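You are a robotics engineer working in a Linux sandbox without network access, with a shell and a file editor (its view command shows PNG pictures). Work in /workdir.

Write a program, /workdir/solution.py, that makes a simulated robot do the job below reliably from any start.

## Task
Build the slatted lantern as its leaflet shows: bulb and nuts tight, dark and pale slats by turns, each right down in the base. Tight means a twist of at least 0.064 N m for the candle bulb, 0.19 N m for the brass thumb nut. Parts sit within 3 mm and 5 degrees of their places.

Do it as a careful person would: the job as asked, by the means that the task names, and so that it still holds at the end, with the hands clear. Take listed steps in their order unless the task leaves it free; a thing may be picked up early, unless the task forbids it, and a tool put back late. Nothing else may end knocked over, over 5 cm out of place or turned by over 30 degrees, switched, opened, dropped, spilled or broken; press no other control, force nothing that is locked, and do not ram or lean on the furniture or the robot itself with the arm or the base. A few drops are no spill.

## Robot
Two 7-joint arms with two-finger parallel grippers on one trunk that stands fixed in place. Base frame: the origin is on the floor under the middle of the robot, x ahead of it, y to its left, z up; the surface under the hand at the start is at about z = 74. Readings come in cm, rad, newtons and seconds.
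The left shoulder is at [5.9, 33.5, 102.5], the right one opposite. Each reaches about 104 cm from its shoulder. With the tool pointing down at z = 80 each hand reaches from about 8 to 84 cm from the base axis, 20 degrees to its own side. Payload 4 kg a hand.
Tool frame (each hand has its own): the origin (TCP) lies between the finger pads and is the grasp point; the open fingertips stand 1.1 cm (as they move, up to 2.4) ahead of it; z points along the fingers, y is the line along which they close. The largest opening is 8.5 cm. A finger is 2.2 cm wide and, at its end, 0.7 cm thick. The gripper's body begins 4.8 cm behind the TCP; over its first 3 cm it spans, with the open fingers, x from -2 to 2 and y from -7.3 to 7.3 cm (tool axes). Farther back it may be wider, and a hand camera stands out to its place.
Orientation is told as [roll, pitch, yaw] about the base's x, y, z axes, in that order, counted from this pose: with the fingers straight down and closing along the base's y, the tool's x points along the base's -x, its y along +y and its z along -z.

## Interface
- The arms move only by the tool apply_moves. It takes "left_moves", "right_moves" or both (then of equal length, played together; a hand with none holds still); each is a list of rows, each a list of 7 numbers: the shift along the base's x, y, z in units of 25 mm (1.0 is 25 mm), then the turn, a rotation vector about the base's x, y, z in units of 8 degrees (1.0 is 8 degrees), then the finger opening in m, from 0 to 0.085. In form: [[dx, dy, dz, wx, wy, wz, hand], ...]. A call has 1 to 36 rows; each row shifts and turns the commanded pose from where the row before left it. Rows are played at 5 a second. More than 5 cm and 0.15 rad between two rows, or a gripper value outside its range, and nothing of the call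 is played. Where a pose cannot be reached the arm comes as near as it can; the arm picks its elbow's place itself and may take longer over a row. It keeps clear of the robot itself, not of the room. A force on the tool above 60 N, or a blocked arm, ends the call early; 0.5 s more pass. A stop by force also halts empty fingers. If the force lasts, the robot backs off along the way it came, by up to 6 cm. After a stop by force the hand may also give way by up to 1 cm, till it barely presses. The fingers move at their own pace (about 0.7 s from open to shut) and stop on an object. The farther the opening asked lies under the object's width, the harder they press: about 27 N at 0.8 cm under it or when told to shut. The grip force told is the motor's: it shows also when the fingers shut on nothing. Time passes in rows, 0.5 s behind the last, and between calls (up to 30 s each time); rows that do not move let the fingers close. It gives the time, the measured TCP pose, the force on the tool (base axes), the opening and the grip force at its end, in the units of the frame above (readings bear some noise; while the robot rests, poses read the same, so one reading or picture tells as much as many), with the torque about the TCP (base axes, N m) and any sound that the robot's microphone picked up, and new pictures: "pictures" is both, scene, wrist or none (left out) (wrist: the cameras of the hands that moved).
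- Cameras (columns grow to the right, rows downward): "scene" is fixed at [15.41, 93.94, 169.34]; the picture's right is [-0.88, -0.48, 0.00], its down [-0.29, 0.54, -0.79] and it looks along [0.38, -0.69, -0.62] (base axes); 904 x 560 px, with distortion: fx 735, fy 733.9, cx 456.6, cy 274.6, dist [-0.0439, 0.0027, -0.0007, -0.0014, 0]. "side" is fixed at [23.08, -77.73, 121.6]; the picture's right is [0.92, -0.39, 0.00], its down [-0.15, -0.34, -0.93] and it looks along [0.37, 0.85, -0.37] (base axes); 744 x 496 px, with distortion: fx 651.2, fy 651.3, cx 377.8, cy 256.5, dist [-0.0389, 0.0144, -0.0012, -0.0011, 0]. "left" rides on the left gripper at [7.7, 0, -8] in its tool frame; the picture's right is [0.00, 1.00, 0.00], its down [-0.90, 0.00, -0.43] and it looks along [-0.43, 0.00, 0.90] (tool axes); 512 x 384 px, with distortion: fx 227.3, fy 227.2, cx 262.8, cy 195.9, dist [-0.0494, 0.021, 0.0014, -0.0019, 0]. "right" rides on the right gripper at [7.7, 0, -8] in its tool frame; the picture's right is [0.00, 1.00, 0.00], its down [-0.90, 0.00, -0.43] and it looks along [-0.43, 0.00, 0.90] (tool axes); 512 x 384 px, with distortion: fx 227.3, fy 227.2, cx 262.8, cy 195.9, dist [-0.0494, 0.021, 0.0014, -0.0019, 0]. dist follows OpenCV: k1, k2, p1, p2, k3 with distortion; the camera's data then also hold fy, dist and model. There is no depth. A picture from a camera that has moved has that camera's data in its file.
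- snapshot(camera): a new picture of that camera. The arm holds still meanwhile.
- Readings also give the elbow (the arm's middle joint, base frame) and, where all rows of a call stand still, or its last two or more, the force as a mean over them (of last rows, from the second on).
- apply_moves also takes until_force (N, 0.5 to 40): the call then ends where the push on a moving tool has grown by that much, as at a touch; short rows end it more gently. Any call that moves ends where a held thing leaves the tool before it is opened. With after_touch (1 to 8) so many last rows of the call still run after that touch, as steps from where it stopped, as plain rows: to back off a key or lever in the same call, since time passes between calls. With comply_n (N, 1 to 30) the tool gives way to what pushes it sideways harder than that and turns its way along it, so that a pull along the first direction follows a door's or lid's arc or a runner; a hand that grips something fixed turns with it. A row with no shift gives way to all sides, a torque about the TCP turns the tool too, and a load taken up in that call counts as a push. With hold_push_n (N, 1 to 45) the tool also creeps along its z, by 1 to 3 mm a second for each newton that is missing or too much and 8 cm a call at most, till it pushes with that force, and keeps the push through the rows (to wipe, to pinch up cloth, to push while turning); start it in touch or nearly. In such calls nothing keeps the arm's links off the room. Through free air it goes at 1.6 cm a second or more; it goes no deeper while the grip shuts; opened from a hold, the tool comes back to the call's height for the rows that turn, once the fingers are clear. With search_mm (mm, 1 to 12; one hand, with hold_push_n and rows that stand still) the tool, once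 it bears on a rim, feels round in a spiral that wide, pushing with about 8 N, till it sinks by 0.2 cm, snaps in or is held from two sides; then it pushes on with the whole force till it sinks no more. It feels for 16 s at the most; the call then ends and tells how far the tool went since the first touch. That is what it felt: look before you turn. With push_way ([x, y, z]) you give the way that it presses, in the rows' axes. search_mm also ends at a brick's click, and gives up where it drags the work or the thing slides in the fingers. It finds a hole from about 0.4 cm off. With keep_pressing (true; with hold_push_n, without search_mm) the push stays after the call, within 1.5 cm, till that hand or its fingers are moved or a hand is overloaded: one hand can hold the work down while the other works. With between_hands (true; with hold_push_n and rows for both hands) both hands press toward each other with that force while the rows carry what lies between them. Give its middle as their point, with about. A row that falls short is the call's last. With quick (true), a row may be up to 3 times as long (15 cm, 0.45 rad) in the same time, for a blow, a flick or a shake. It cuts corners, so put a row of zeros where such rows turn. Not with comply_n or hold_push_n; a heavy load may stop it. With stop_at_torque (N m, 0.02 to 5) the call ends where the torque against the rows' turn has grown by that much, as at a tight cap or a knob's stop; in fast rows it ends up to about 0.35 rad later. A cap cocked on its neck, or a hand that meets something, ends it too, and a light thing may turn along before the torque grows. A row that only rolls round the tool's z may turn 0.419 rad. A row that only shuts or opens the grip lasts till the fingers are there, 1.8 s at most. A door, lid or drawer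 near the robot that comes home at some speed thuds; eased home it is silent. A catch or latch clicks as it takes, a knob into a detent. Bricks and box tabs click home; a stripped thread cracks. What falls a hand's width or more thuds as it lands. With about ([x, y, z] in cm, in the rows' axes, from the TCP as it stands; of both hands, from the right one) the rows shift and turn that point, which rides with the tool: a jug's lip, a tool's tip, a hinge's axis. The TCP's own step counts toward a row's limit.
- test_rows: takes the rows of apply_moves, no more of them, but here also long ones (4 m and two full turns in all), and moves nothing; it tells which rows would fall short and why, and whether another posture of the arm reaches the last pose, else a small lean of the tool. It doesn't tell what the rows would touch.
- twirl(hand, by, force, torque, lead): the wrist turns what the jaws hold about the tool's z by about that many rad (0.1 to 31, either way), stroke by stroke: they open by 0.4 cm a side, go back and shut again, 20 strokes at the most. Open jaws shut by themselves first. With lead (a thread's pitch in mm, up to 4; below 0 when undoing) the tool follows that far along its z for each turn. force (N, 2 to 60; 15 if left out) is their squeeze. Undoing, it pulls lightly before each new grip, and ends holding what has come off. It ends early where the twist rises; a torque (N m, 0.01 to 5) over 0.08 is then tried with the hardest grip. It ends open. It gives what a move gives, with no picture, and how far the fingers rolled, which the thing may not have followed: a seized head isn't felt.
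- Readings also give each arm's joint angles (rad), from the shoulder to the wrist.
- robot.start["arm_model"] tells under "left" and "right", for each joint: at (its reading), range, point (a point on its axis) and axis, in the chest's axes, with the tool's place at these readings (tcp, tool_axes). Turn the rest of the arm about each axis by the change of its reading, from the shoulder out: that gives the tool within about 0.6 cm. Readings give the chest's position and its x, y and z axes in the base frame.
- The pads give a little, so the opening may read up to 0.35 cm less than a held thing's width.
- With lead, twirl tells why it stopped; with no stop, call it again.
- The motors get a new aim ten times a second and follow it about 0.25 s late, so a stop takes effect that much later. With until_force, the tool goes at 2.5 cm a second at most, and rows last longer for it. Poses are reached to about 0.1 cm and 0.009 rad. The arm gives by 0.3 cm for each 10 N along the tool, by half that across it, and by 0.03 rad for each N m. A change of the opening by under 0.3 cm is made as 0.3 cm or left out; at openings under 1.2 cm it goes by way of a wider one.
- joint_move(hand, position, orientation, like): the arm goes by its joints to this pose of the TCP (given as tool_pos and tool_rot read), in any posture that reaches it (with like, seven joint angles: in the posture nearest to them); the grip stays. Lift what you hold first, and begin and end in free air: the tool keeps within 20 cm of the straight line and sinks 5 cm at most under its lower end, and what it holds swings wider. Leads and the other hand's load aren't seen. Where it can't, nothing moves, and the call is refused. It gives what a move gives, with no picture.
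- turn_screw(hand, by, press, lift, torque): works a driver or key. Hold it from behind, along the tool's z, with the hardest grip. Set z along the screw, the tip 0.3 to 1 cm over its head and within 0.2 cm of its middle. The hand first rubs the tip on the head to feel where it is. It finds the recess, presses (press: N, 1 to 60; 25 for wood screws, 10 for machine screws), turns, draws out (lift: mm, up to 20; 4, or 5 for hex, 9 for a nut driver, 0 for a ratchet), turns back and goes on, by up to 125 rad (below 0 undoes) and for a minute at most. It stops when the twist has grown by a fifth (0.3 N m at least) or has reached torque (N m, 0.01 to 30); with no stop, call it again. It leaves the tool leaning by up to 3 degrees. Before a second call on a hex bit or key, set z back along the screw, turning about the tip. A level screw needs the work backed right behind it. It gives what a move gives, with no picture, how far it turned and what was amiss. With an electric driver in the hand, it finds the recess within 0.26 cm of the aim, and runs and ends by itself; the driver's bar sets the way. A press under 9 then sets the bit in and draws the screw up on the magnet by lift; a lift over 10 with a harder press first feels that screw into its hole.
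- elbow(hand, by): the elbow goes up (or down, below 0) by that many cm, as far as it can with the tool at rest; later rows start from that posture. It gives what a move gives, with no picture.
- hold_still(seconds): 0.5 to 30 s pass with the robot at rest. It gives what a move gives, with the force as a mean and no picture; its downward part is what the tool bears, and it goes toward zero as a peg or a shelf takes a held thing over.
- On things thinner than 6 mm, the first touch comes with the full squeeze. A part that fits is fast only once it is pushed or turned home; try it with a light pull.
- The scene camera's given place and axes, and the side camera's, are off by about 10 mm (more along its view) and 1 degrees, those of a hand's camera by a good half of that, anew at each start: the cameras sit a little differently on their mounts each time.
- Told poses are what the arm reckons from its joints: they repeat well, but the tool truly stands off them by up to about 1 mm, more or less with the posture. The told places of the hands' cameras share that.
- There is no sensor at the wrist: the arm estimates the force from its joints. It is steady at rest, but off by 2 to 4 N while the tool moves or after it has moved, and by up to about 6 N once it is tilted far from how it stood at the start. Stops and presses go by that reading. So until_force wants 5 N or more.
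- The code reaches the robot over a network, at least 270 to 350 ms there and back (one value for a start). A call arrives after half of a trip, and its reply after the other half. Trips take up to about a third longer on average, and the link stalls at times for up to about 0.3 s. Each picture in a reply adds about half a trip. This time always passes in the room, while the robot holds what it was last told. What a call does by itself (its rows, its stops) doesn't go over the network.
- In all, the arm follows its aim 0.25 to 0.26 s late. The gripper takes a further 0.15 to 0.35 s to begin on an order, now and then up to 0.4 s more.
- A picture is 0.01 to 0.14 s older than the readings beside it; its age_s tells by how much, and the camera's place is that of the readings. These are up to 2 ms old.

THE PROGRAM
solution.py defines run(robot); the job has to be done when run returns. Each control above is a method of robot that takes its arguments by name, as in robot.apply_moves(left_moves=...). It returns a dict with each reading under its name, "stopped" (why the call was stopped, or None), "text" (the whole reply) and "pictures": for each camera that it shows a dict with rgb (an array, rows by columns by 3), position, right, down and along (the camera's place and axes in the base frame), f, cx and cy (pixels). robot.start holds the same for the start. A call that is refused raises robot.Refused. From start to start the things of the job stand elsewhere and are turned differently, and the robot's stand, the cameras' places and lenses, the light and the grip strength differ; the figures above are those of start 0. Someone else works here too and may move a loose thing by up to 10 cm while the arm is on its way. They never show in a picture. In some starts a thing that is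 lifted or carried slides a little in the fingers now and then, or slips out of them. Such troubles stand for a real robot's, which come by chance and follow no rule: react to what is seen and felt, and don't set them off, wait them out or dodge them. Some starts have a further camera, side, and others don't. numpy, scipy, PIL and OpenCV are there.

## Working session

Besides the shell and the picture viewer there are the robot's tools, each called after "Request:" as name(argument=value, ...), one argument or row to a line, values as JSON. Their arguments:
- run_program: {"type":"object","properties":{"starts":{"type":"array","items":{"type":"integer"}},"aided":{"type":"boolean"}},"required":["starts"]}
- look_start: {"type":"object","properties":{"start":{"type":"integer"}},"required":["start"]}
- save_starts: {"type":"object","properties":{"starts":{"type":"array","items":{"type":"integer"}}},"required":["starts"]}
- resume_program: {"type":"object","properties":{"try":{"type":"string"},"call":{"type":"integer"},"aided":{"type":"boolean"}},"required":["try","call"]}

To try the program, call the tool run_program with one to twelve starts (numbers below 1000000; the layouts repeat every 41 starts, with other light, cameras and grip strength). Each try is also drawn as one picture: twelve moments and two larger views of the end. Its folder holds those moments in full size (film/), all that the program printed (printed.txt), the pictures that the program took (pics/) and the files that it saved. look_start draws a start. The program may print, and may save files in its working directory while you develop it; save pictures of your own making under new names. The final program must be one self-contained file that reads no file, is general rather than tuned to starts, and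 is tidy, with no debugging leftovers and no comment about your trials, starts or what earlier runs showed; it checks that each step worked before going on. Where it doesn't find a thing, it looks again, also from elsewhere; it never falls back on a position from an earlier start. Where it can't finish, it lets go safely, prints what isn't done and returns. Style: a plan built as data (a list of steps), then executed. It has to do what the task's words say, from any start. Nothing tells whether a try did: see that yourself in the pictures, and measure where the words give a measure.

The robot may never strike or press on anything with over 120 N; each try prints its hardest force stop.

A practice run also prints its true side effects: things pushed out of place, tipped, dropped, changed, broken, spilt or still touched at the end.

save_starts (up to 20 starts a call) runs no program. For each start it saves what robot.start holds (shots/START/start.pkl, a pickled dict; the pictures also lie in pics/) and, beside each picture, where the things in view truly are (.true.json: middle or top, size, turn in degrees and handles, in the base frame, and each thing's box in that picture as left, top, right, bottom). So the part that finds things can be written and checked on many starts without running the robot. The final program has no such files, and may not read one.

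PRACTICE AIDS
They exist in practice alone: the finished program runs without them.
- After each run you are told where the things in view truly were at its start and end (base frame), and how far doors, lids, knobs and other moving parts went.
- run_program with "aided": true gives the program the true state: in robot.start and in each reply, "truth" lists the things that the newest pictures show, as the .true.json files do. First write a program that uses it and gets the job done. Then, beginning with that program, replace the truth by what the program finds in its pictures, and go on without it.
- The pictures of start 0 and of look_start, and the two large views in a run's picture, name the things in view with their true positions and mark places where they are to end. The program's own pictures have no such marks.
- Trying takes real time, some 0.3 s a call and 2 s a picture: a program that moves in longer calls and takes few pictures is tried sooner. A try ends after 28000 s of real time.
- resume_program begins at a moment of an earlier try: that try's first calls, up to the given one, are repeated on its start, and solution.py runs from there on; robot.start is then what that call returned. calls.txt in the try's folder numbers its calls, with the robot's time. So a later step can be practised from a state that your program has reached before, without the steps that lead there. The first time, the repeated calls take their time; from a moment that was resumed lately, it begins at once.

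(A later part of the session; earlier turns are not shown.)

```bash
cd /workdir/dev; cat src/e_view.py
```

```text
# ----------------------------------------------------------------------------------------------
# Pictures, and fitting the known shapes to their edges
# ----------------------------------------------------------------------------------------------

POOR_MERIT, FAIR_MERIT, GOOD_MERIT = 0.25, 0.36, 0.55
FIXED = (1e-3,) * 3 + (1e-5,) * 3
TONE_MIX = np.array([[0.33, 0.34, 0.33], [0.9, -0.9, 0], [0.45, 0.45, -0.9]], np.float32)
SHADE_MIX = np.array([[0.33, 0.34, 0.33], [1, 0, -1], [-0.5, 1, -0.5]], np.float32)


def remembered(method):
    """Keeps a method's results for as long as its object lives."""
    def recall(self, *key):
        if (method, key) not in self.known:
            self.known[method, key] = method(self, *key)
        return self.known[method, key]
    return recall


class View:
    """A picture, the pose of its camera, and the solids that stood in front of it."""

    def __init__(self, picture, lens_error=np.eye(4), screens=()):
        self.rgb, self.screens = np.ascontiguousarray(picture["rgb"]), list(screens)
        self.focal = np.array([picture["f"], picture.get("fy", picture["f"])], float)
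        self.centre = np.array([picture["cx"], picture["cy"]], float)
        self.distortion = np.array(picture.get("dist", np.zeros(5)), float)
        axes = np.column_stack([picture["right"], picture["down"], picture["along"]])
        self.told = pose(picture["position"], Rotation.from_matrix(axes).as_matrix())
        self.place = self.told @ lens_error
        self.size = np.array(self.rgb.shape[1::-1])
        self.tones = cv2.GaussianBlur(self.rgb.astype(np.float32) @ TONE_MIX.T, (0, 0), 0.6)
        across, down = (cv2.Sobel(self.tones, -1, *order) / 8 for order in ((1, 0), (0, 1)))
        energy = (across ** 2 + down ** 2).sum(2)
        self.grain = 1.0 + math.sqrt(np.percentile(energy, 40))
        lean = np.dstack([(across ** 2 - down ** 2).sum(2), 2 * (across * down).sum(2)])
        self.edges = cv2.GaussianBlur(lean / (energy + (2.5 * self.grain) ** 2)[..., None], (0, 0), 0.7)
        self.white, self.known = np.full(3, 150.0), {}

    @property
    def eye(self):
        return self.place[:3, 3]

    def project(self, points):
        local = (points - self.eye) @ self.place[:3, :3]
        depth = np.maximum(local[..., 2], 1e-3)
        x, y = np.clip(local[..., 0] / depth, -2, 2), np.clip(local[..., 1] / depth, -2, 2)
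        k1, k2, p1, p2, k3 = self.distortion
        r2 = x * x + y * y
        scale = 1 + r2 * (k1 + r2 * (k2 + r2 * k3)) * (r2 < 3) + 2 * (p1 * y + p2 * x)
        return np.stack([x * scale + p2 * r2, y * scale + p1 * r2], -1) * self.focal + self.centre

    def rays(self, pixels):
        flat = cv2.undistortPoints(((pixels - self.centre) / self.focal).reshape(-1, 1, 2), np.eye(3), self.distortion)
        return unit(np.column_stack([flat[:, 0], np.ones(len(flat))]) @ self.place[:3, :3].T)

    def sees(self, points, solids=(), screened=True):
        pixels = self.project(points)
        seen = ((pixels > 4) & (pixels < self.size - 5)).all(1)
        if not seen.any():
            return seen
        ways = unit(points - self.eye)
        middle = unit(ways[seen].mean(0))
        spread = math.acos(min((ways[seen] @ middle).min(), 1))
        for solid in [*self.screens, *solids] if screened else solids:
            to_solid = solid.place[:3, 3] - self.eye
            far, size = length(to_solid), length(solid.half)
            if far < size or math.acos(np.clip(to_solid @ middle / far, -1, 1)) < spread + math.asin(size / far):
                seen &= ~solid.blocks(self.eye, points)
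        return seen

    @cached_property
    def clear(self):
        """1 where the picture is not taken up by the robot itself, else 0."""
        columns, rows = np.meshgrid(*(np.arange(2, n, 4.0) - 0.5 for n in self.size))
        points = self.eye + 100 * self.rays(np.dstack([columns, rows]))
        hidden = np.any([solid.blocks(self.eye, points, -0.15) for solid in self.screens] + [points[:, 0] * 0], 0)
        return cv2.resize(1 - hidden.reshape(rows.shape).astype(np.float32), tuple(self.size))

    @cached_property
    def shades(self):
        """Each pixel's colour against the mat's."""
        return np.log((cv2.GaussianBlur(self.rgb.astype(np.float32), (0, 0), 0.8) + 8) / (self.white + 8)) @ SHADE_MIX.T

    @remembered
    def likeness(self, colour):
        """How well each pixel agrees with a colour, beside whether it counts."""
        low, high = np.transpose(colour)
        outside = np.maximum(np.maximum(low - self.shades, self.shades - high), 0) / (0.12, 0.035, 0.008)
        return np.dstack([np.exp(-(outside ** 2).sum(2)) * self.clear, self.clear]).astype(np.float32)


def sample(image, pixels):
    """An image's values at some pixels."""
    flat = pixels.reshape(-1, 2).astype(np.float32)
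    table = np.resize(flat, (len(flat) // 1000 + 1, 1000, 2))
    values = cv2.remap(image, table, None, cv2.INTER_LINEAR, borderMode=cv2.BORDER_CONSTANT)
    return values.reshape(-1, *image.shape[2:])[:len(flat)].reshape(*pixels.shape[:-1], *image.shape[2:])


class Trace:
    """The edges of a thing that a view ought to show, as points in the thing's frame."""

    def __init__(self, kind, place, view, solids, pixels_apart=3.0):
        self.view = view
        eye = carry(inverse(place), view.eye)
        spacing = pixels_apart * length(eye - kind.height / 2 * Z) / view.focal[0]
        pieces = []
        for piece in [*kind.solids, *kind.holes]:
            points, along, inward, contour = piece.outline(eye, spacing)
            hole = piece.half[2] == 0
            keep = contour if hole else np.ones(len(points), bool)
            for other in kind.solids:
                if other is not piece:
                    keep = keep & ~other.blocks(eye, points) & (hole | (other.distance(points) > 0.01))
            foreshortened = np.linalg.norm(np.cross(along, unit(points - eye)), axis=1)
            darker = contour & (kind.colour in (BLACK, DARK) or hole and kind is not COLLAR)
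            pieces.append(np.column_stack([kind.tapered(points), along, inward,
                                           np.where(contour, 1, 0.3) * foreshortened, darker])[keep])
        pieces = np.vstack(pieces)
        self.whole = pieces[:, 9].sum()
        pieces = pieces[view.sees(carry(place, pieces[:, :3]), solids, kind is not FINGERS)]
        self.points, self.along, self.inward = pieces[:, :3], pieces[:, 3:6], pieces[:, 6:9]
        self.weight, self.darker = pieces[:, 9], pieces[:, 10] > 0

    def laid(self, place):
        """The edge points in the room and in the picture, and the edges' outward normals in the picture."""
        points = carry(place, self.points)
        pixels, ahead, inside = self.view.project(points + 0.01
                                                  * np.stack([0 * points, self.along, self.inward]) @ place[:3, :3].T)
        normals = unit(ahead - pixels)[:, ::-1] * (1, -1)
        return points, pixels, normals * np.where(((inside - pixels) * normals).sum(1) > 0, -1, 1)[:, None]

    def match(self, pixels, normals, reach):
        """How far the nearest fitting edge lies along each normal, and how sure that is."""
        steps = np.arange(-reach - 1, reach + 1.01, 0.5)
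        beside = normals[:, None, None, ::-1] * (1, -1) * np.array([-1.2, 0, 1.2])[:, None]
        tones = sample(self.view.tones,
                       pixels[:, None, None] + steps[:, None, None] * normals[:, None, None] + beside).mean(2)
        slope = tones[:, 2:] - tones[:, :-2]
        strength = np.linalg.norm(slope, axis=2) * np.where(self.darker[:, None] & (slope[..., 0] < 0), 0.25, 1)
        before, here, after = strength[:, :-2], strength[:, 1:-1], strength[:, 2:]
        appeal = np.sqrt(here) * ((here >= before) & (here > after)) * np.exp(-0.7 * (steps[2:-2] / reach) ** 2)
        pick = np.arange(len(pixels)), appeal.argmax(1)
        before, here, after = before[pick], here[pick], after[pick]
        offset = steps[2:-2][pick[1]] + 0.25 * np.clip((after - before) / np.maximum(2 * here - before - after, 1e-6),
                                                       -1, 1)
        return offset, (appeal[pick] > 0) * here ** 4 / (here ** 4 + (2 * self.view.grain) ** 4)


def traces(kind, place, views, solids, pixels_apart=3.0):
    middle = carry(place, [kind.height / 2 * Z])
    near = [view for view in views if (np.abs(view.project(middle) - view.size / 2) < view.size * 0.9).all()]
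    return [t for t in (Trace(kind, place, view, solids, pixels_apart) for view in near) if len(t.points) >= 4]


def scan(kind, place, shifts, views, solids):
    """How well the pictures' edges agree with a thing at each of some shifts from a pose."""
    total, weight = np.zeros(len(shifts)), 6.0
    for trace in traces(kind, place, views, solids, 5.0):
        some = slice(None, None, len(trace.points) // 50 + 1)
        points, _, normals = (values[some] for values in trace.laid(place))
        wanted = np.column_stack([normals[:, 0] ** 2 - normals[:, 1] ** 2, 2 * normals[:, 0] * normals[:, 1]])
        found = sample(trace.view.edges, trace.view.project(points + shifts[:, None]))
        total += np.maximum((found * wanted).sum(2), -0.2) @ trace.weight[some]
        weight += trace.weight[some].sum()
    return total / weight


@dataclass(eq=False)
class Body:
    """A thing to be fitted. The slack is how far it may shift and turn in the pivot's frame."""
    kind: Kind
    place: np.ndarray
    views: list
    solids: list                            # what may hide it
    slack: tuple = FIXED
    pivot: np.ndarray = None
    agreement: float = 0.0                  # the share of the expected edges that is there
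    seen: float = 0.0                       # how many whole outlines the pictures ought to show

    def merit(self):
        share = colour_share(self.kind, self.place, self.views, self.solids)
        return self.agreement * min(1, self.seen + 0.4) * min(1, 0.2 + 2 * share)

    def is_there(self):
        return self.agreement > 0.55 or self.merit() > POOR_MERIT


def fit(bodies, rigs=(), reaches=(3, 2, 1.5, 1.5)):
    """Moves things, and the cameras of each rig alike, till the things' edges lie on the pictures'.

    A rig is a pair of views and their slack. Each thing may look a little larger or smaller than its model."""
    found = [(n, trace) for n, body in enumerate(bodies)
             for trace in traces(body.kind, body.place, body.views, body.solids)]
    pivots = [pose(carry(b.place, b.kind.height / 2 * Z)) if b.pivot is None else b.pivot for b in bodies]
    slacks = [(*b.slack, 0.06 / np.ptp(b.kind.skin(), axis=0).max())
              for b in bodies] + [(*slack, 1) for _, slack in rigs]
    prior = np.diag(1 / np.square(np.ravel(slacks)))
    change, moves = np.zeros(len(prior)), [np.eye(4)] * (len(bodies) + len(rigs))
    first = {thing: thing.place for thing in [*bodies, *(view for views, _ in rigs for view in views)]}

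    def levers(frame, points, pull):
        pull = pull @ frame[:3, :3]
        return np.hstack([pull, np.cross(carry(inverse(frame), points), pull)])

    for reach in reaches if found else ():
        slopes, offsets, weights, owners = [], [], [], []
        for n, trace in found:
            points, pixels, normals = trace.laid(bodies[n].place)
            offset, sure = trace.match(pixels, normals, reach)
            pull = ((trace.view.project(points + 0.01 * np.eye(3)[:, None]) - pixels) * normals).sum(2).T / 0.01
            slope = np.zeros((len(points), len(moves), 7))
            slope[:, n, :6] = levers(shifted(pivots[n], pivots[n][:3, :3] @ moves[n][:3, 3]), points, pull)
            slope[:, n, 6] = ((points - carry(bodies[n].place, bodies[n].kind.height / 2 * Z)) * pull).sum(1)
            for m, (views, _) in enumerate(rigs, len(bodies)):
                slope[:, m, :6] = -levers(trace.view.place, points, pull) * (trace.view in views)
            for column, values in zip((slopes, offsets, weights, owners),
                                      (slope.reshape(len(points), -1), offset,
                                       sure * trace.weight, np.full(len(points), n))):
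                column.append(values)
        slopes, offsets, weights, owners = (np.concatenate(column) for column in (slopes, offsets, weights, owners))
        step = np.zeros(len(change))
        for scale in np.array([1, 0.6, 0.4, 0.35]) * reach:
            trust = weights / (1 + ((offsets - slopes @ step) / scale) ** 2) ** 2
            step = np.linalg.solve(slopes.T @ (slopes * trust[:, None]) + prior,
                                   slopes.T @ (trust * offsets) - prior @ change)
        change = change + step
        change[6::7] = 0
        moves = [pose(c[:3], turn(c[3:6])) for c in change.reshape(-1, 7)]
        hits = weights * np.exp(-((offsets - slopes @ step) / 0.9) ** 2)
        for n, body in enumerate(bodies):
            body.place = pivots[n] @ moves[n] @ inverse(pivots[n]) @ first[body]
            body.agreement = hits[owners == n].sum() / (sum(t.weight.sum() for m, t in found if m == n) + 3)
            body.seen = sum(t.weight.sum() / t.whole for m, t in found if m == n)
        for (views, _), move in zip(rigs, moves[len(bodies):]):
            for view in views:
                view.place = first[view] @ move


def refit(body, shifts, swings=((0, 0, 0),)):
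    """Fits a thing that has most likely stayed, but may have moved by one of some shifts and swings in its pivot's frame."""
    pivot, rough = pose(carry(body.place, body.kind.height / 2 * Z)) if body.pivot is None else body.pivot, []
    shifts = shifts @ pivot[:3, :3].T
    for swing in swings:
        place = turned(body.place, pivot[:3, :3] @ swing, pivot[:3, 3])
        scores = scan(body.kind, place, shifts, body.views,
                      body.solids) - np.linalg.norm(shifts * (0.06, 0.06, 0.015), axis=1)
        rough.append((scores.max(), shifted(place, shifts[scores.argmax()])))
    rival = replace(body, place=max(rough, key=lambda item: item[0])[1])
    for each in body, rival:
        fit([each], reaches=(5, 3, 2, 1.5))
    return rival if rival.merit() > 1.05 * body.merit() + 0.02 else body


def grid(x, y, z, step):
    """Shifts up to a bound along each axis."""
    return np.array(list(product(*(np.arange(-bound, bound + step / 2, step) for bound in (x, y, z)))))


def colour_share(kind, place, views, solids):
    """The share of a thing's visible body that has its colour."""
    points = carry(place, kind.tinted())
    votes = sum(view.sees(points + 0.6 * unit(view.eye - points),
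                          solids) @ sample(view.likeness(kind.colour), view.project(points))
                for view in views)
    return votes[0] / (votes[1] + 0.5)


def calibrate(views):
    """The error of a hand camera's mount that makes the features of its pictures meet in the room."""
    sift, features, pairs = cv2.SIFT_create(1500, contrastThreshold=0.02), [], []
    for view in views:
        grey = cv2.resize(cv2.cvtColor(view.rgb, cv2.COLOR_RGB2GRAY), None, fx=1.5,
                          fy=1.5, interpolation=cv2.INTER_CUBIC)
        keys, looks = sift.detectAndCompute(grey, None)
        pixels = (np.array([key.pt for key in keys]).reshape(-1, 2) + 0.25) / 1.5 - 0.5
        features.append((view.rays(pixels) @ view.place[:3, :3], looks))

    def misses(error, pairs):
        mount, result = pose(error[:3], turn(error[3:])), []
        for a, b, ways_a, ways_b in pairs:
            a, b = a.told @ mount, b.told @ mount
            plane = unit(np.cross(b[:3, 3] - a[:3, 3], ways_a @ a[:3, :3].T))
            result.append((plane * (ways_b @ b[:3, :3].T)).sum(1) * views[0].focal[0])
        return np.concatenate(result)

    for (a, (ways_a, looks_a)), (b, (ways_b, looks_b)) in combinations(zip(views, features), 2):
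        matches = np.array([(m.queryIdx, m.trainIdx) for m, second in cv2.BFMatcher().knnMatch(looks_a, looks_b, k=2)
                            if m.distance < 0.75 * second.distance]).reshape(-1, 2)
        if len(matches) >= 8 and length(a.eye - b.eye) > 3:
            ways_a, ways_b = ways_a[matches[:, 0]], ways_b[matches[:, 1]]
            good = (np.linalg.norm(ways_a - ways_b,
                                   axis=1) > 0.02) & (np.abs(misses(np.zeros(6), [(a, b, ways_a, ways_b)])) < 12)
            pairs.append((a, b, ways_a[good], ways_b[good]))
    if sum(len(pair[2]) for pair in pairs) < 60:
        raise Trouble("the pictures have too little in common to calibrate a hand camera")
    error, usual = np.zeros(6), np.array([0.6, 0.6, 0.6, 0.012, 0.012, 0.012])
    for scale in (2, 0.6, 0.3):
        error = least_squares(lambda e: np.append(misses(e, pairs), 0.15 * e / usual),
                              error, loss="cauchy", f_scale=scale, x_scale=usual).x
    return pose(error[:3], turn(error[3:]))
```

```bash
cd /workdir/dev; cat src/f_find.py
```

```text
# ----------------------------------------------------------------------------------------------
# Finding things: the pictures vote for a colour over the table, and the edges decide
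# ----------------------------------------------------------------------------------------------

WORK_AREA = ((43.0, 90.0), (-60.0, 60.0))
SMALL_SLACK = (0.3, 0.3, 0.1, 0.02, 0.02, 0.03)


def mat_colour(views, floor):
    """The mat is the bluest thing on the table."""
    points = np.array(list(product(*(np.arange(*span) for span in WORK_AREA), [floor])))
    colours = np.vstack([sample(view.rgb, view.project(points))[view.sees(points)] for view in views]) + 1.0
    colours = colours[colours.sum(1) > np.percentile(colours.sum(1), 20)]
    warmth = colours[:, 0] / colours[:, 2]
    return np.median(colours[warmth < np.percentile(warmth, 30)], 0)


class Votes:
    """The share of some views that show a colour, on level grids over an area."""

    def __init__(self, views, area=WORK_AREA, cell=0.4):
        self.views, self.cell, self.known = views, cell, {}
        self.grid = np.stack(np.meshgrid(*(np.arange(*span, cell) for span in area), indexing="ij"), -1)

    @remembered
    def layer(self, colour, level):
        points = np.dstack([self.grid, np.full(self.grid.shape[:2], level * self.cell)])
        votes = sum(sample(view.likeness(colour), view.project(points)) for view in self.views)
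        return votes[..., 0] / (votes[..., 1] + 0.3)

    @remembered
    def contrast(self, colour, level, size):
        """A layer without the bands of the table's edges."""
        layer = self.layer(colour, level)
        return layer - 0.9 * np.maximum(*(ndimage.gaussian_filter1d(layer, size / self.cell, axis) for axis in (0, 1)))

    def score(self, kind, place):
        """The vote for a thing that is moved from a pose near the origin to each point of the grid."""
        core = carry(place, kind.tinted())
        size = 2 + 2 * round(np.linalg.norm(core[:, :2], axis=1).max())
        steps = np.unique(np.round(core / self.cell).astype(int), axis=0)
        pad, (rows, columns) = np.abs(steps[:, :2]).max(), self.grid.shape[:2]
        layers = {k: np.pad(self.contrast(kind.colour, k, size), pad, "edge") for k in set(steps[:, 2])}
        return sum(layers[k][pad + i:pad + i + rows, pad + j:pad + j + columns] for i, j, k in steps) / len(steps)


def resting_poses(kind, floor, tilts):
    """The poses in which a thing may rest on the floor with its middle over the origin."""
    for lean in tilts:
        axes = turn(lean * DEG * X)
        middle = axes @ kind.core().mean(0)
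        skin = kind.skin() @ axes.T - middle
        period = 2 * math.pi / (kind.spins if lean % 180 == 0 else 1)
        count = 1 if period < 0.5 else math.ceil(period * np.linalg.norm(skin[:, :2], axis=1).max() / (0.8 if lean % 90 == 0 else 1.2))
        for yaw in np.arange(count) * period / count:
            yield pose((0, 0, floor - skin[:, 2].min()), turn(yaw * Z)) @ pose(-middle, axes)


def collides(part, others):
    """Whether a thing would share much of its room with one of some others."""
    def inside(a, b):
        if a.kind in SLATS and b.kind is RACK or length(a.middle() - b.middle()) > 18:
            return 0.0
        points = carry(a.place, a.kind.core())
        return (np.min([solid.distance(points) for solid in b.solids()], 0) < 0).mean()
    return any(max(inside(part, other), inside(other, part)) > 0.2 for other in others)


def is_borne(part, bench):
    """Whether a thing neither floats nor is sunk into the mat or the table, nor a slanting slat into a rack."""
    if not bench.surroundings:
        return True
    skin = carry(part.place, part.kind.skin())
    in_rack = -clearance(skin, 0, [solid for rack in bench.all(RACK) for solid in rack.solids()])
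    return (clearance(skin, 0, [bench.mat, bench.surroundings[0]]) > -0.3
            and clearance(skin, 0, bench.solids(part)) < 0.35
            and (in_rack - 0.4) * tilt(part.place) < 0.25)


def is_end_for_end(part, views, solids):
    """Whether a lying thing with a white foot looks whiter at its other end."""
    if not part.kind.white_foot or abs(part.place[2, 2]) > 0.5:
        return False
    points = carry(part.place, np.outer((0.8, 1.9), part.kind.white_foot * Z))
    warmth = [sample(view.shades, view.project(points))[:, 1] for view in views if view.sees(points, solids).all()]
    return len(warmth) > 0 and np.median(np.diff(warmth)) < -0.03


def is_plausible(part, views, bench):
    """Whether a thing can be where it was fitted. The frame's stand and the table's far edge look like pale slats."""
    mistaken = part.kind is PALE_SLAT and (any(solid.distance(part.middle()) < 1.5 for solid in bench.stands)
                                           or part.middle()[0] > bench.area[0][1] - 1.5)
    return (is_borne(part, bench) and not mistaken and not collides(part, bench.parts + bench.fixtures)
            and not is_end_for_end(part, views, bench.things()))


def judge(kind, place, views, solids, slack=(0.5, 0.5, 0.5, 0.08, 0.08, 0.08), reaches=(3, 2, 1.5, 1.5)):
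    """The part that grows out of fitting a kind of thing from a pose."""
    body = Body(kind, place, views, solids, slack)
    fit([body], reaches=reaches)
    return Part(kind, body.place, merit=body.merit())


def settle(kind, guesses, shifts, views, solids):
    """The fits that grow out of the most promising of some rough poses."""
    rough = []
    for place in guesses:
        scores = scan(kind, place, shifts, views, solids)
        rough.append((scores.max(), shifted(place, shifts[scores.argmax()])))
    rough.sort(key=lambda item: -item[0])
    return [judge(kind, place, views, solids) for score, place in rough[:5] if score > 0.7 * rough[0][0]]


def search(kind, tilts, votes, bench, height=0.0):
    """The best fits at the spots that look like a kind of thing at a height above the mat, the most likely spot first."""
    solids, others = bench.things(), bench.parts + bench.fixtures
    places = list(resting_poses(kind, bench.floor + height, tilts))
    scores = np.array([np.maximum(*(votes.score(kind, shifted(place, z * Z))
                                    for z in (-MAT_THICKNESS, kind.raised / 2)))
                       for place in places])
    best = scores.max(0)

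    def best_fit(guesses, spot, reach):
        on_mat = bench.mat is not None and bench.mat.distance(np.array([*spot[:2], bench.floor])) < 0.01
        heights = np.arange(-0.3 if on_mat else -MAT_THICKNESS - 0.2, kind.raised + 0.1, 0.3)
        shifts = np.array(list(product(*[np.arange(-reach, reach + 0.1, 0.25)] * 2, heights)))
        fits = settle(kind, [place for place in guesses if not collides(Part(kind, place), others)],
                      shifts, votes.views, solids)
        if kind.white_foot:
            about = kind.core().mean(0)
            fits = [judge(kind, turned(part.place, math.pi * Z, carry(part.place, about)), votes.views, solids)
                    if is_end_for_end(part, votes.views, solids) else part for part in fits]
        return max((part for part in fits if is_plausible(part, votes.views, bench)),
                   key=lambda part: part.merit, default=None)

    peaks = np.argwhere((best == ndimage.maximum_filter(best, 7)) & (best > 0.05))
    for i, j in sorted(peaks, key=lambda peak: -best[tuple(peak)])[:40]:
        near = np.s_[max(i - 2, 0):i + 3, max(j - 2, 0):j + 3]
        local = scores[(slice(None), *near)].reshape(len(places), -1)
        spots = votes.grid[near].reshape(-1, 2)[local.argmax(1)]
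        order = [k for k in np.argsort(-local.max(1)) if local[k].max() > 0.6 * best[i, j]]
        most = 20 if kind is BULB else 8
        order = order[:most] + [k for k in order[most:] if abs(places[k][2, 2]) > 0.99][:2]
        part = best_fit([shifted(places[k], (*spots[k], 0)) for k in order], votes.grid[i, j], 1.0)
        if part and len(tilts) > 2 and 0.2 < part.merit < 0.65:
            spot = carry(part.place, kind.core().mean(0)) * (1, 1, 0)
            again = best_fit([shifted(place, spot) for place in places], spot, 0.5)
            part = again if again and again.merit > part.merit else part
        if part:
            yield part


def search_racks(kind, views, bench):
    """The best fits of a slat that stands in an empty slot of a rack, or leans out of it."""
    for rack, slot in product(bench.all(RACK), RACK_SLOTS):
        mouth, guesses = rack.place @ slot @ pose(SLOT_DEPTH * Z), []
        if not any(solid.distance(mouth[:3, 3]) < 0.3 for slat in bench.loose(*SLATS) for solid in slat.solids()):
            for axis, angle in product((X, Y), np.arange(-35, 36, 2.5) * DEG):
                guesses.append(mouth @ pose(axes=turn(angle * axis)) @ pose(-min(0.2 / (abs(angle) + 0.01), SLOT_DEPTH)
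                                                                            * Z))
            fits = settle(kind, guesses, grid(0.25, 0.25, 0.5, 0.25), views, bench.things())
            yield from (part for part in fits if is_plausible(part, views, bench))


class Strokes:
    """The straight edges in a view that belong to nothing that is known."""

    def __init__(self, view, bench):
        self.view, known = view, np.zeros(view.clear.shape, np.uint8)
        for part in bench.fixtures + bench.parts:
            for trace in traces(part.kind, part.place, [view], bench.things(part), 1.5):
                known[tuple(np.round(trace.laid(part.place)[1]).astype(int).T[::-1])] = 1
        unknown = (1 - cv2.dilate(known, cv2.getStructuringElement(cv2.MORPH_ELLIPSE, (5, 5)))) * view.clear
        self.edges = np.dstack([view.edges * unknown[..., None], unknown])
        detector = cv2.createLineSegmentDetector(cv2.LSD_REFINE_STD, 0.8, 0.7, 1.0)
        found = [detector.detect(np.clip(layer, 0, 255).astype(np.uint8))[0]
                 for layer in (view.tones[..., 0], 2 * view.tones[..., 2] + 100)]
        ends = np.vstack([ends for ends in found if ends is not None]).reshape(-1, 2, 2)
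        along = ends[:, :1] + np.linspace(0, 1, 9)[:, None] * (ends[:, 1:] - ends[:, :1])
        self.ends = ends[(np.linalg.norm(ends[:, 1] - ends[:, 0], axis=1) > 14) & (sample(unknown,
                                                                                          along).mean(1) > 0.55)]
        self.rays = view.rays(self.ends.astype(float)).reshape(-1, 2, 3)

    def support(self, ends, radius):
        """The edge strength along the flanks of some rods, beside how much of them counts."""
        view, total = self.view, 0
        points = ends[:, :1] + np.linspace(0.05, 0.95, 6)[:, None] * (ends[:, 1:] - ends[:, :1])
        aside = unit(np.cross(ends[:, 1] - ends[:, 0], ends[:, 0] - view.eye))[:, None]
        for side in {-radius, radius}:
            pixels = view.project(points + side * aside)
            x, y = unit(pixels[:, -1] - pixels[:, 0]).T
            found = sample(self.edges, pixels).mean(1)
            total = total + np.column_stack([found[:, 0] * (y * y - x * x) - 2 * found[:, 1] * x * y, found[:, 2]])
        return total


def support(strokes, ends, radius):
    total = sum(each.support(ends, radius) for each in strokes)
    return total[:, 0] / (total[:, 1] + 3)


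def straight_runs(strokes, bench, radius, longest):
    """The axes of rods with a radius (none for an edge) whose flanks two views show, the best first; a stroke serves only one."""
    rays = np.concatenate([each.rays for each in strokes])
    eyes = np.concatenate([np.tile(each.view.eye, (len(each.rays), 1)) for each in strokes])
    normals, runs, sources = unit(np.cross(rays[:, 0], rays[:, 1])), [], []
    pairs = np.argwhere(np.triu((np.abs(normals @ normals.T) < math.cos(15 * DEG)) & (eyes[:, None,
                                                                                           1] != eyes[:, 1]))).T
    low, high = np.transpose([*bench.area, (bench.floor - MAT_THICKNESS - 0.3, bench.floor + 22)])
    for sides in set(product((-radius, radius), repeat=2)):
        (a, b), (level_a,
                 level_b) = normals[pairs], (normals * eyes).sum(1)[pairs][..., None] + np.reshape(sides, (2, 1, 1))
        way = np.cross(a, b)
        foot = np.cross(level_a * b - level_b * a, way) / (way * way).sum(1)[:, None]
        way, to_eye = unit(way), (eyes[pairs] - foot)[:, :, None]
        slant = (rays[pairs] * way[:, None]).sum(3)
        spans = np.sort(((to_eye * way[:, None]).sum(3) - slant
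                         * (rays[pairs] * to_eye).sum(3)) / (1.0001 - slant ** 2), 2)
        span = np.column_stack([spans[..., 0].min(0), spans[..., 1].max(0)])
        ends = foot[:, None] + span[..., None] * way[:, None]
        shared, whole = spans[..., 1].min(0) - spans[..., 0].max(0), span[:, 1] - span[:, 0]
        keep = (shared > 2) & (whole > 4) & (whole < longest + 1) & ((ends > low) & (ends < high)).all((1, 2))
        runs.append(ends[keep])
        sources.append(pairs.T[keep])
    runs, sources = np.concatenate(runs), np.concatenate(sources)
    order = np.argsort(-support(strokes, runs, radius) * np.linalg.norm(runs[:, 1] - runs[:, 0], axis=1) ** 0.3)
    while len(order):
        best = runs[order[0]]
        yield best
        plane = unit(np.cross(best[0] - eyes, best[1] - eyes))
        used = np.abs((rays * plane[:, None]).sum(2)).max(1) * np.linalg.norm(best.mean(0) - eyes,
                                                                              axis=1) < radius + 0.35
        order = order[1:][~used[sources[order[1:]]].any(1)]


def search_lines(kind, views, bench):
    """The best fits of a long part that leans or lies on other things, along the straight edges that nothing explains."""
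    strokes, solids, half_width = [Strokes(view, bench) for view in views], bench.things(), kind.solids[0].half[0]
    runs = (run for run in straight_runs(strokes, bench, half_width * (kind not in SLATS), kind.height)
            if run[:, 2].max() > bench.floor + 1.2
            and min(solid.distance(run.mean(0)) for solid in bench.surroundings + bench.stands) > 1.5)
    for run in islice(runs, 10):
        places, rough = [pose(run.mean(0), turn_between(Z, unit(run[1] - run[0])))], []
        if kind in SLATS:
            rolls = [places[0] @ pose(axes=turn(angle * DEG * Z)) for angle in range(0, 360, 10)]
            other_edge = support(strokes, np.array([run + 2 * half_width * place[:3, 0] for place in rolls]), 0)
            peaks = np.nonzero(other_edge == ndimage.maximum_filter1d(other_edge, 3, mode="wrap"))[0]
            places = [rolls[k] @ pose(half_width * X, ends)
                      for k in peaks[np.argsort(-other_edge[peaks])[:3]] for ends in (None, DOWN)]
        slides = grid(0.3, 0.3, (kind.height - length(run[1] - run[0])) / 2 + 1, 0.3)
        for place in places:
            place, shifts = place @ pose(-kind.height / 2 * Z), slides @ place[:3, :3].T
            scores = scan(kind, place, shifts, views, solids)
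            rough.append((scores.max(), shifted(place, shifts[scores.argmax()])))
        for _, place in sorted(rough, key=lambda item: -item[0])[:2]:
            part = judge(kind, judge(kind, place, views, solids).place, views, solids)
            if is_plausible(part, views, bench):
                yield part


def slide_along(slat, views, bench):
    """A slat that does not stand, shifted along its length and turned end for end to where it fits best."""
    if slat.kind not in SLATS or tilt(slat.place) < 15 * DEG:
        return slat
    fits = [judge(slat.kind, place @ pose(slide * Z), views, bench.things())
            for place, slide in product((slat.place, end_for_end(slat.kind, slat.place)), np.arange(-3.6, 3.7, 0.6))]
    return max([slat] + [part for part in fits if is_plausible(part, views, bench)], key=lambda part: part.merit)


def distinct(parts, count, least=FAIR_MERIT):
    kept = []
    for part in sorted(parts, key=lambda part: -part.merit):
        if part.merit > least and len(kept) < count and not collides(part, kept):
            kept.append(part)
    return kept


def gather(count, sources, enough):
    """The best fits, up to a count, from as many sources as it takes for all of them to have enough merit."""
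    parts = []
    for source in sources:
        if len(distinct(parts, count, enough)) == count:
            break
        for part in source:
            parts.append(part)
            if not isinstance(source, list) and len(distinct(parts, count, GOOD_MERIT)) == count:
                break
    return distinct(parts, count)


def find(kind, count, votes, bench, hints=(), tilts=None):
    """Up to so many things of a kind that the bench does not know yet; the hints are tried first."""
    hinted = [judge(kind, place, votes.views, bench.things(), SMALL_SLACK)
              for place in hints if not collides(Part(kind, place), bench.parts + bench.fixtures)]
    return gather(count, [hinted, islice(search(kind, tilts or kind.tilts, votes, bench), 2 * count + 4)], FAIR_MERIT)


def find_astray(kind, count, votes, bench, doubtful):
    """Up to so many parts of a kind, however they have come to rest; they vie with some doubtful fits."""
    groups = [kind.tilts[1:]] if kind in SLATS else [kind.tilts[:1],
                                                     kind.tilts[1:]] if len(kind.tilts) == 2 else [kind.tilts]
    sources = [islice(search(kind, tilts, votes, bench), 2 * count + 4) for tilts in groups]
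    if kind in SLATS:
        sources.insert(0, search_racks(kind, votes.views, bench))
    if kind in (*SLATS, SLEEVE, SHADE):
        sources.append(search_lines(kind, votes.views, bench))
    if kind in (COLLAR, NUT):
        over_lantern = Votes(votes.views, [(middle - 8, middle + 8) for middle in bench.lantern[:2, 3]])
        sources += [islice(search(kind, kind.tilts, over_lantern, bench, BASE_HEIGHT + height), 3)
                    for height in (0, FRAME_TOP)[:1 + len(bench.fitted(FRAME))]]
    return [slide_along(part, votes.views, bench) for part in gather(count, [doubtful, *sources], GOOD_MERIT)]


def find_mat(views, floor):
    votes = Votes(views, cell=0.25)
    labels, _ = ndimage.label(ndimage.binary_opening(votes.layer(MAT, floor / votes.cell) > 0.45, iterations=3))
    sizes = np.bincount(labels.ravel())
    sizes[0] = 0
    middle, size, angle = cv2.minAreaRect(votes.grid[sizes[labels] > 0.15 * sizes.max()].astype(np.float32))
    if abs(wrap(angle, 180)) > 45:
        size = size[::-1]
    return Solid("box", pose((*middle, floor - MAT_THICKNESS / 2), turn(wrap(angle, 90) * DEG * Z)),
                 np.array([*size, MAT_THICKNESS]) / 2)


def upright(place, height):
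    return pose((*place[:2, 3], height), turn(heading(place) * Z))


def map_bench(rigs):
    """Finds the base and the fixtures, and trims the mounts of the cameras that took each rig of views."""
    bench, views = Bench(), [view for rig in rigs for view in rig]
    votes = Votes(views)
    anchors = find(BASE, 1, votes, bench)
    if not anchors:
        raise Trouble("the base is not in sight")
    bench.fixtures = anchors[:]
    anchors += find(FRAME, 1, votes, bench, tilts=(0,)) + find(SLEEVE, 4, votes, bench, tilts=(0,))
    bodies = [Body(part.kind, part.place, views, [s for other in anchors if other is not part for s in other.solids()],
                   (0.5, 0.5, 0.5, 0.02, 0.02, 0.02)) for part in anchors]
    bodies += [Body(FINGERS, view.told @ inverse(CAMERA_MOUNT), [view], []) for view in views]
    for reaches in (8, 5, 3, 2), (3, 2, 1.5):
        fit(bodies, [(rig, (0.5, 0.5, 0.5, 0.01, 0.01, 0.01)) for rig in rigs], reaches)
    place = bodies[0].place
    bench.lantern = pose(place[:3, 3], turn(wrap(heading(place), math.pi / 2) * Z))
    bench.floor = place[2, 3] - BASE_HEIGHT
    bench.mat = find_mat(views, bench.floor)
    bench.fixtures = [Part(BASE, bench.lantern)]
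    (near, right, _), (far, left, _) = bench.mat.extent()
    bench.area = (near - 6, far + 0.5), (right - 4, left + 4)
    bench.surroundings = [box((near - 4.5, far + 30), (right - 3, left + 3), (0, bench.floor - MAT_THICKNESS)),
                          bar((far + 3.3, 0, bench.floor - 1.5), (far + 18.3, 0, bench.floor + 26), 1, 70)]
    votes = Votes(views, bench.area)
    bench.parts = [Part(body.kind, body.place) for body in bodies[1:len(anchors)]]
    bench.stands = [solid.at(part.place) for part in bench.parts for solid in part.kind.stand]
    for kind in SLATS:
        bench.parts += find(kind, 4, votes, bench, tilts=(0,))
    racks = [upright(slat.place @ inverse(slot), bench.floor) for slat in bench.loose(*SLATS) for slot in RACK_SLOTS]
    bench.fixtures += find(RACK, 2, votes, bench, racks)
    bench.fixtures += find(HOLDER, 1, votes, bench)
    for fixture in bench.fixtures:
        fixture.seat = fixture.place
    slats = [Part(DARK_SLAT, rack.place @ slot) for rack in bench.all(RACK) for slot in RACK_SLOTS]
    bench.parts = bench.loose(FRAME, SLEEVE) + slats
    for slat in slats:
        slat.kind = max(SLATS, key=lambda kind: colour_share(kind, slat.place, views, bench.things(slat)))
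    return bench


def take_stock(bench, views, hints=()):
    """Checks that the loose parts are where they were, and looks for those that are not."""
    seen = [judge(part.kind, part.place, views, bench.things(part), SMALL_SLACK) for part in bench.loose(*KIT)]
    bench.parts = bench.fitted(*KIT)
    for hint in hints:
        rises = [shifted(hint.place, rise * Z) for rise in (0, 1.5)[:1 + (hint.kind in SLATS)]]
        guesses = [turned(place, swing, hint.middle() + 5 * Z) for place in rises
                   for swing in grid(4 * DEG, 4 * DEG, 0, 2 * DEG)]
        fits = [judge(hint.kind, hint.place, views, bench.things(), SMALL_SLACK)]
        seen += distinct(fits + (settle(hint.kind, guesses, grid(0.2, 0.2, 0.2, 0.2), views, bench.things())
                                 if hint.kind in SLATS else []),
                         1, GOOD_MERIT - 0.1)
    for kind, count in KIT.items():
        least = POOR_MERIT if kind in SLATS else GOOD_MERIT - 0.1
        bench.parts += distinct([part for part in seen if part.kind is kind], count - len(bench.all(kind)), least)
    votes = Votes(views, bench.area)
    for kind, count in KIT.items():
        doubtful = [part for part in seen if part.kind is kind and not collides(part, bench.parts)]
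        bench.parts += find_astray(kind, count - len(bench.all(kind)), votes, bench, doubtful)
    for part in bench.loose(COLLAR, NUT, SHADE):
        for level in bench.floor, bench.floor - MAT_THICKNESS:
            if tilt(part.place) < 8 * DEG and abs(part.place[2, 3] - level) < 0.35:
                part.place = pose((*part.middle()[:2], level))
        sunk = -clearance(carry(part.place, part.kind.skin()), 0, [bench.surroundings[0]], 0)
        part.place = shifted(part.place, sunk * Z)
```

```bash
cd /workdir/dev; cat src/g_cell.py; cat src/i_run.py
```

```text
# ----------------------------------------------------------------------------------------------
# The robot at its bench: getting about with two arms, and looking
# ----------------------------------------------------------------------------------------------

# The left hand's outlooks over the table: position, yaw, and lean ahead and outward in degrees.
OUTLOOKS = [((56, 44, 109), 0, (0, -20)), ((66, 30, 107), 75, (15, -12)), ((63, 38, 108), 150, (20, 0)),
            ((63, 15, 108), 180, (25, 0)), ((66, 6, 107), 100, (20, -25)), ((60, 2, 108), 30, (12, -10)),
            ((56, 24, 109), -25, (-8, 0))]
OUTLOOK_SHIFTS = [(0, 0, 0), (-5, 4, -1), (-3, -5, 1)]
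VIEW_SLACK = (0.12, 0.12, 0.12, 0.004, 0.004, 0.004)
SEATED_SLACK = (0.08, 0.08, 0.03, 0.002, 0.002, 0.008)
RESTING_SLACK = (0.15, 0.15, 0.03, 0.01, 0.01, 0.01)
HELD_SLACK = (0.1, 0.1, 0.12, 0.02, 0.05, 0.02)
SLIDES, SWINGS = grid(1.2, 0, 1.5, 0.1), grid(0, 20 * DEG, 0, 2.5 * DEG)


class Cell:
    """Both arms, and what they know about the bench."""

    def __init__(self, robot):
        self.robot, self.bench, self.surveys = robot, None, 0
        self.arms = Arm(robot, "left"), Arm(robot, "right")
        self.dim_spots = []                     # where a close look did not show a part

    def other(self, arm):
        return self.arms[arm is self.arms[0]]

    def carrier(self):
        return next((arm for arm in self.arms if arm.held), None)

    # Getting about

    def way(self, arm, goal):
        return route(arm, goal, self.bench, self.other(arm))

    def move(self, arm, goal):
        path = self.way(arm, goal)
        if path is None:
            raise Trouble(f"there is no free way for the {arm.side} hand")
        arm.go(path)

    def park(self, arm):
        goal = pose((45, arm.sign * 44, 103), facing(arm.sign * 30 * DEG, 0))
        if length(goal[:3, 3] - arm.tool[:3, 3]) > 1:
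            self.move(arm, goal)

    def travel(self, arm, poses):
        """Takes a hand to the last of some poses; the other arm makes way for all of them."""
        other = self.other(arm)
        apart = arm.sign * (poses[-1] - other.tool)[1, 3] > -8 and room_between(arm, poses[::3] + poses[-1:],
                                                                                other, other.tool) > 2
        path = apart and self.way(arm, poses[-1])
        if path:
            arm.go(path)
        else:
            self.park(other)
            self.move(arm, poses[-1])

    def watch(self, worker, tools, held):
        """Sends the idle hand's camera to where it sees the work."""
        arm = self.other(worker)
        arm.grip = WIDEST
        lookout = best_lookout(arm, self.bench, worker, tools, held)
        if lookout is not None and lookout is not arm.tool:
            arm.go(self.way(arm, lookout), exact=False)

    def lift(self, arm, straight=2.0):
        """Raises a hand, with what it holds, to where the way is free."""
        arm.go(column(arm, arm.tool, straight, rise_needed(arm.tool, self.bench.ceiling(), arm.held))[1:], exact=False)

    def move_both(self, paths):
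        rows = [arm.rows(path) for arm, path in zip(self.arms, paths)]
        count = max(map(len, rows))
        rows = [own + arm.rows([], count - len(own)) for arm, own in zip(self.arms, rows)]
        for first in range(0, count, 36):
            reply = self.robot.apply_moves(left_moves=rows[0][first:first + 36], right_moves=rows[1][first:first + 36])
            for arm in self.arms:
                arm.read(reply)
                arm.aim = arm.tool.copy()
            if reply["stopped"]:
                raise Trouble(f"the arms stopped: {reply['stopped']}")

    # Looking

    def look(self, arm):
        picture = self.robot.snapshot(camera=arm.side)["pictures"][arm.side]
        view = View(picture, arm.lens_error, arm.solids()[:FINGER_SOLIDS] + self.other(arm).solids())
        view.white = arm.white
        return view

    def survey(self, hints=()):
        """Sweeps both empty hands' cameras over the table and finds the loose parts; hints are parts that may be there."""
        shift, rigs = OUTLOOK_SHIFTS[self.surveys % len(OUTLOOK_SHIFTS)], ([], [])
        self.surveys += 1
        for arm in self.arms:
            arm.unwind()
        for outlooks in zip(OUTLOOKS, OUTLOOKS[::-1]):
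            goals = []
            for arm, (position, yaw, (ahead, outward)) in zip(self.arms, outlooks):
                axes = turn(DEG * np.cross((ahead, arm.sign * outward, 0), Z)) @ facing(arm.sign * yaw * DEG, 0)
                goals.append(arm.within_reach(pose(np.multiply(position, (1, arm.sign, 1)) + shift, axes)))
                arm.grip = WIDEST
            if self.bench and not rigs[0]:
                for arm, goal in zip(self.arms, goals):
                    self.travel(arm, [goal])
            else:
                self.move_both([arm.sweep(arm.tool, goal) or [] for arm, goal in zip(self.arms, goals)])
            for arm, rig in zip(self.arms, rigs):
                rig.append(self.look(arm))
        if self.bench is None:
            self.learn_cameras(rigs)
        take_stock(self.bench, rigs[0] + rigs[1], hints)

    def learn_cameras(self, rigs):
        for arm, rig in zip(self.arms, rigs):
            error = calibrate(rig)
            for view in rig:
                view.place = view.told @ error
            arm.white = mat_colour(rig, Bench.floor)
            for view in rig:
                view.white = arm.white
        self.bench = map_bench(rigs)
        for arm, rig in zip(self.arms, rigs):
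            arm.lens_error = inverse(rig[0].told) @ rig[0].place

    def sight(self, part, arms, slack, pivot, shifts, swings=((0, 0, 0),)):
        """Measures where a part is against the things that stand firm, and tells how well it was seen."""
        bench, views = self.bench, [self.look(arm) for arm in arms]
        body = refit(Body(part.kind, part.place, views, bench.things(part), slack, pivot), shifts, swings)
        marks = [mark for mark in bench.fixtures + bench.fitted(COLLAR, SLEEVE, FRAME)
                 if mark is not part and len(views) > 1
                 and (mark.kind is not RACK or length(mark.middle() - part.middle()) < 20)]
        part.place = body.place
        bodies = [Body(mark.kind, mark.seat, views, bench.things(mark), FIXED if mark.kind is BASE else SEATED_SLACK)
                  for mark in marks]
        if bodies:
            fit([body, *bodies], [([view], VIEW_SLACK) for view in views])
        for thing, fitted in zip([part, *marks], [body, *bodies]):
            thing.place = fitted.place
        return body

    def sight_resting(self, arm, part):
        """Measures where a loose part lies. One that does not show has gone, unless a new survey has found it there again."""
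        thought, spot = part.place, part.middle()
        body = self.sight(part, [arm], RESTING_SLACK, None, grid(1.5, 1.5, 0, 0.15),
                          grid(0, 0, 18 * DEG * (tilt(thought) > 0.5), 6 * DEG))
        if body.seen > 0.3 and not body.is_there():
            part.place = thought
            if all(length(spot - other) > 0.6 for other in self.dim_spots):
                self.dim_spots.append(spot)
                raise Trouble(f"the {part.kind.name} is not where it was")

    def sight_held(self, arm, both=True):
        """Measures how a part sits in the hand, and tells how far its foot was from where it was thought."""
        part = arm.held.part
        thought = part.place = arm.load()
        self.sight(part, self.arms if both
                   else [arm], HELD_SLACK, arm.tool, SLIDES, SWINGS * (2.5 if arm.held.interim and not both else 1))
        if part.kind in SLATS:                  # the pads keep a slat from spinning
            part.place = pose(part.place[:3, 3], turn_between(thought[:3, 2], part.place[:3, 2]) @ thought[:3, :3])
        arm.held.offset = inverse(arm.tool) @ part.place
        return length(part.place[:3, 3] - thought[:3, 3])


# ----------------------------------------------------------------------------------------------
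# The plan, in the leaflet's order, and its execution
# ----------------------------------------------------------------------------------------------

ATTEMPTS = 8


@dataclass
class Step:
    title: str
    action: callable
    seat: Seat = None


def find_parts(cell, _):
    if cell.bench is None:
        cell.survey()
    missing = [kind.name for kind, count in KIT.items() if len(cell.bench.all(kind)) < count]
    if missing and cell.surveys < 2:
        raise Trouble(f"not found: {', '.join(missing)}")


def clear_hands(cell, _):
    for arm in cell.arms:
        cell.park(arm)


def make_plan():
    corners = {"far left": (1, 1), "far right": (1, -1), "near left": (-1, 1), "near right": (-1, -1)}
    sides = {"far": QUARTERS[0], "left": QUARTERS[1], "right": QUARTERS[3], "near": QUARTERS[2]}
    socket = Seat(BULB, pose(2.0 * Z), gate=1.6, home=0.35, search=4)
    sleeves = {name: Seat(SLEEVE, pose((*PITCH * np.array(way), 0)), gate=ROD_TIP + 0.5, home=0.7, search=4)
               for name, way in corners.items()}
    nuts = {name: Seat(NUT, pose((*PITCH * np.array(way), FRAME_TOP + NUT_TRAVEL)), gate=0.85, home=0.18, search=3)
            for name, way in corners.items()}
    plan = [Step("find the parts", find_parts),
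            Step("collar over the socket", mount, Seat(COLLAR, pose(), gate=4.0, home=0.35, search=4, lean=25 * DEG)),
            Step("bulb into the socket", mount, socket),
            Step("screw the bulb tight", screw_bulb, socket),
            Step("shade into the collar", mount,
                 Seat(SHADE, pose(0.25 * Z), gate=10.2, home=0.35, search=4, guide=COLLAR))]
    plan += [Step(f"sleeve onto the {name} rod", mount, seat) for name, seat in sleeves.items()]
    plan += [Step("frame onto the rods", mount, Seat(FRAME, pose(FRAME_FOOT * Z), gate=2.4, home=0.35, search=4))]
    for name, seat in nuts.items():
        plan += [Step(f"nut onto the {name} rod", mount, seat), Step(f"screw the {name} nut tight", screw_nut, seat)]
    plan += [Step(f"{kind.name} into the {name} side", mount,
                  Seat(kind, pose(axes=axes) @ pose((PITCH, y, -1.5), QUARTERS[1]), gate=16.1, guide=FRAME))
             for kind, y in ((DARK_SLAT, -1.9), (PALE_SLAT, 1.9)) for name, axes in sides.items()]
    return plan + [Step("hands clear", clear_hands)]


def recover(cell, seat):
    """Gets the hands into free air after a step went wrong, and takes stock anew."""
    for arm in cell.arms if cell.bench else ():
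        if arm.held and arm.grips_something(arm.held.width):
            cell.lift(arm)
        else:
            withdraw(cell, arm)
    if cell.carrier():
        cell.park(cell.other(cell.carrier()))
    else:
        cell.survey([Part(seat.kind, seat.goal(cell.bench))] if seat else ())


def carry_out(cell, step):
    """Tries a step a few times; tells whether it worked."""
    for attempt in range(ATTEMPTS):
        try:
            if attempt:
                recover(cell, step.seat)
            step.action(cell, step.seat)
            return True
        except Exception as trouble:        # whatever it was, the hands get clear and the step starts anew
            print(f"{step.title}: {trouble}")
    return False


def run(robot):
    cell, plan = Cell(robot), make_plan()
    for number, step in enumerate(plan):
        if not carry_out(cell, step):
            if cell.bench:
                carry_out(cell, Step("let go", put_away))
                carry_out(cell, plan[-1])
            print("Not done:", "; ".join(left.title for left in plan[number:]))
            return
    print("The lantern is built.")
```

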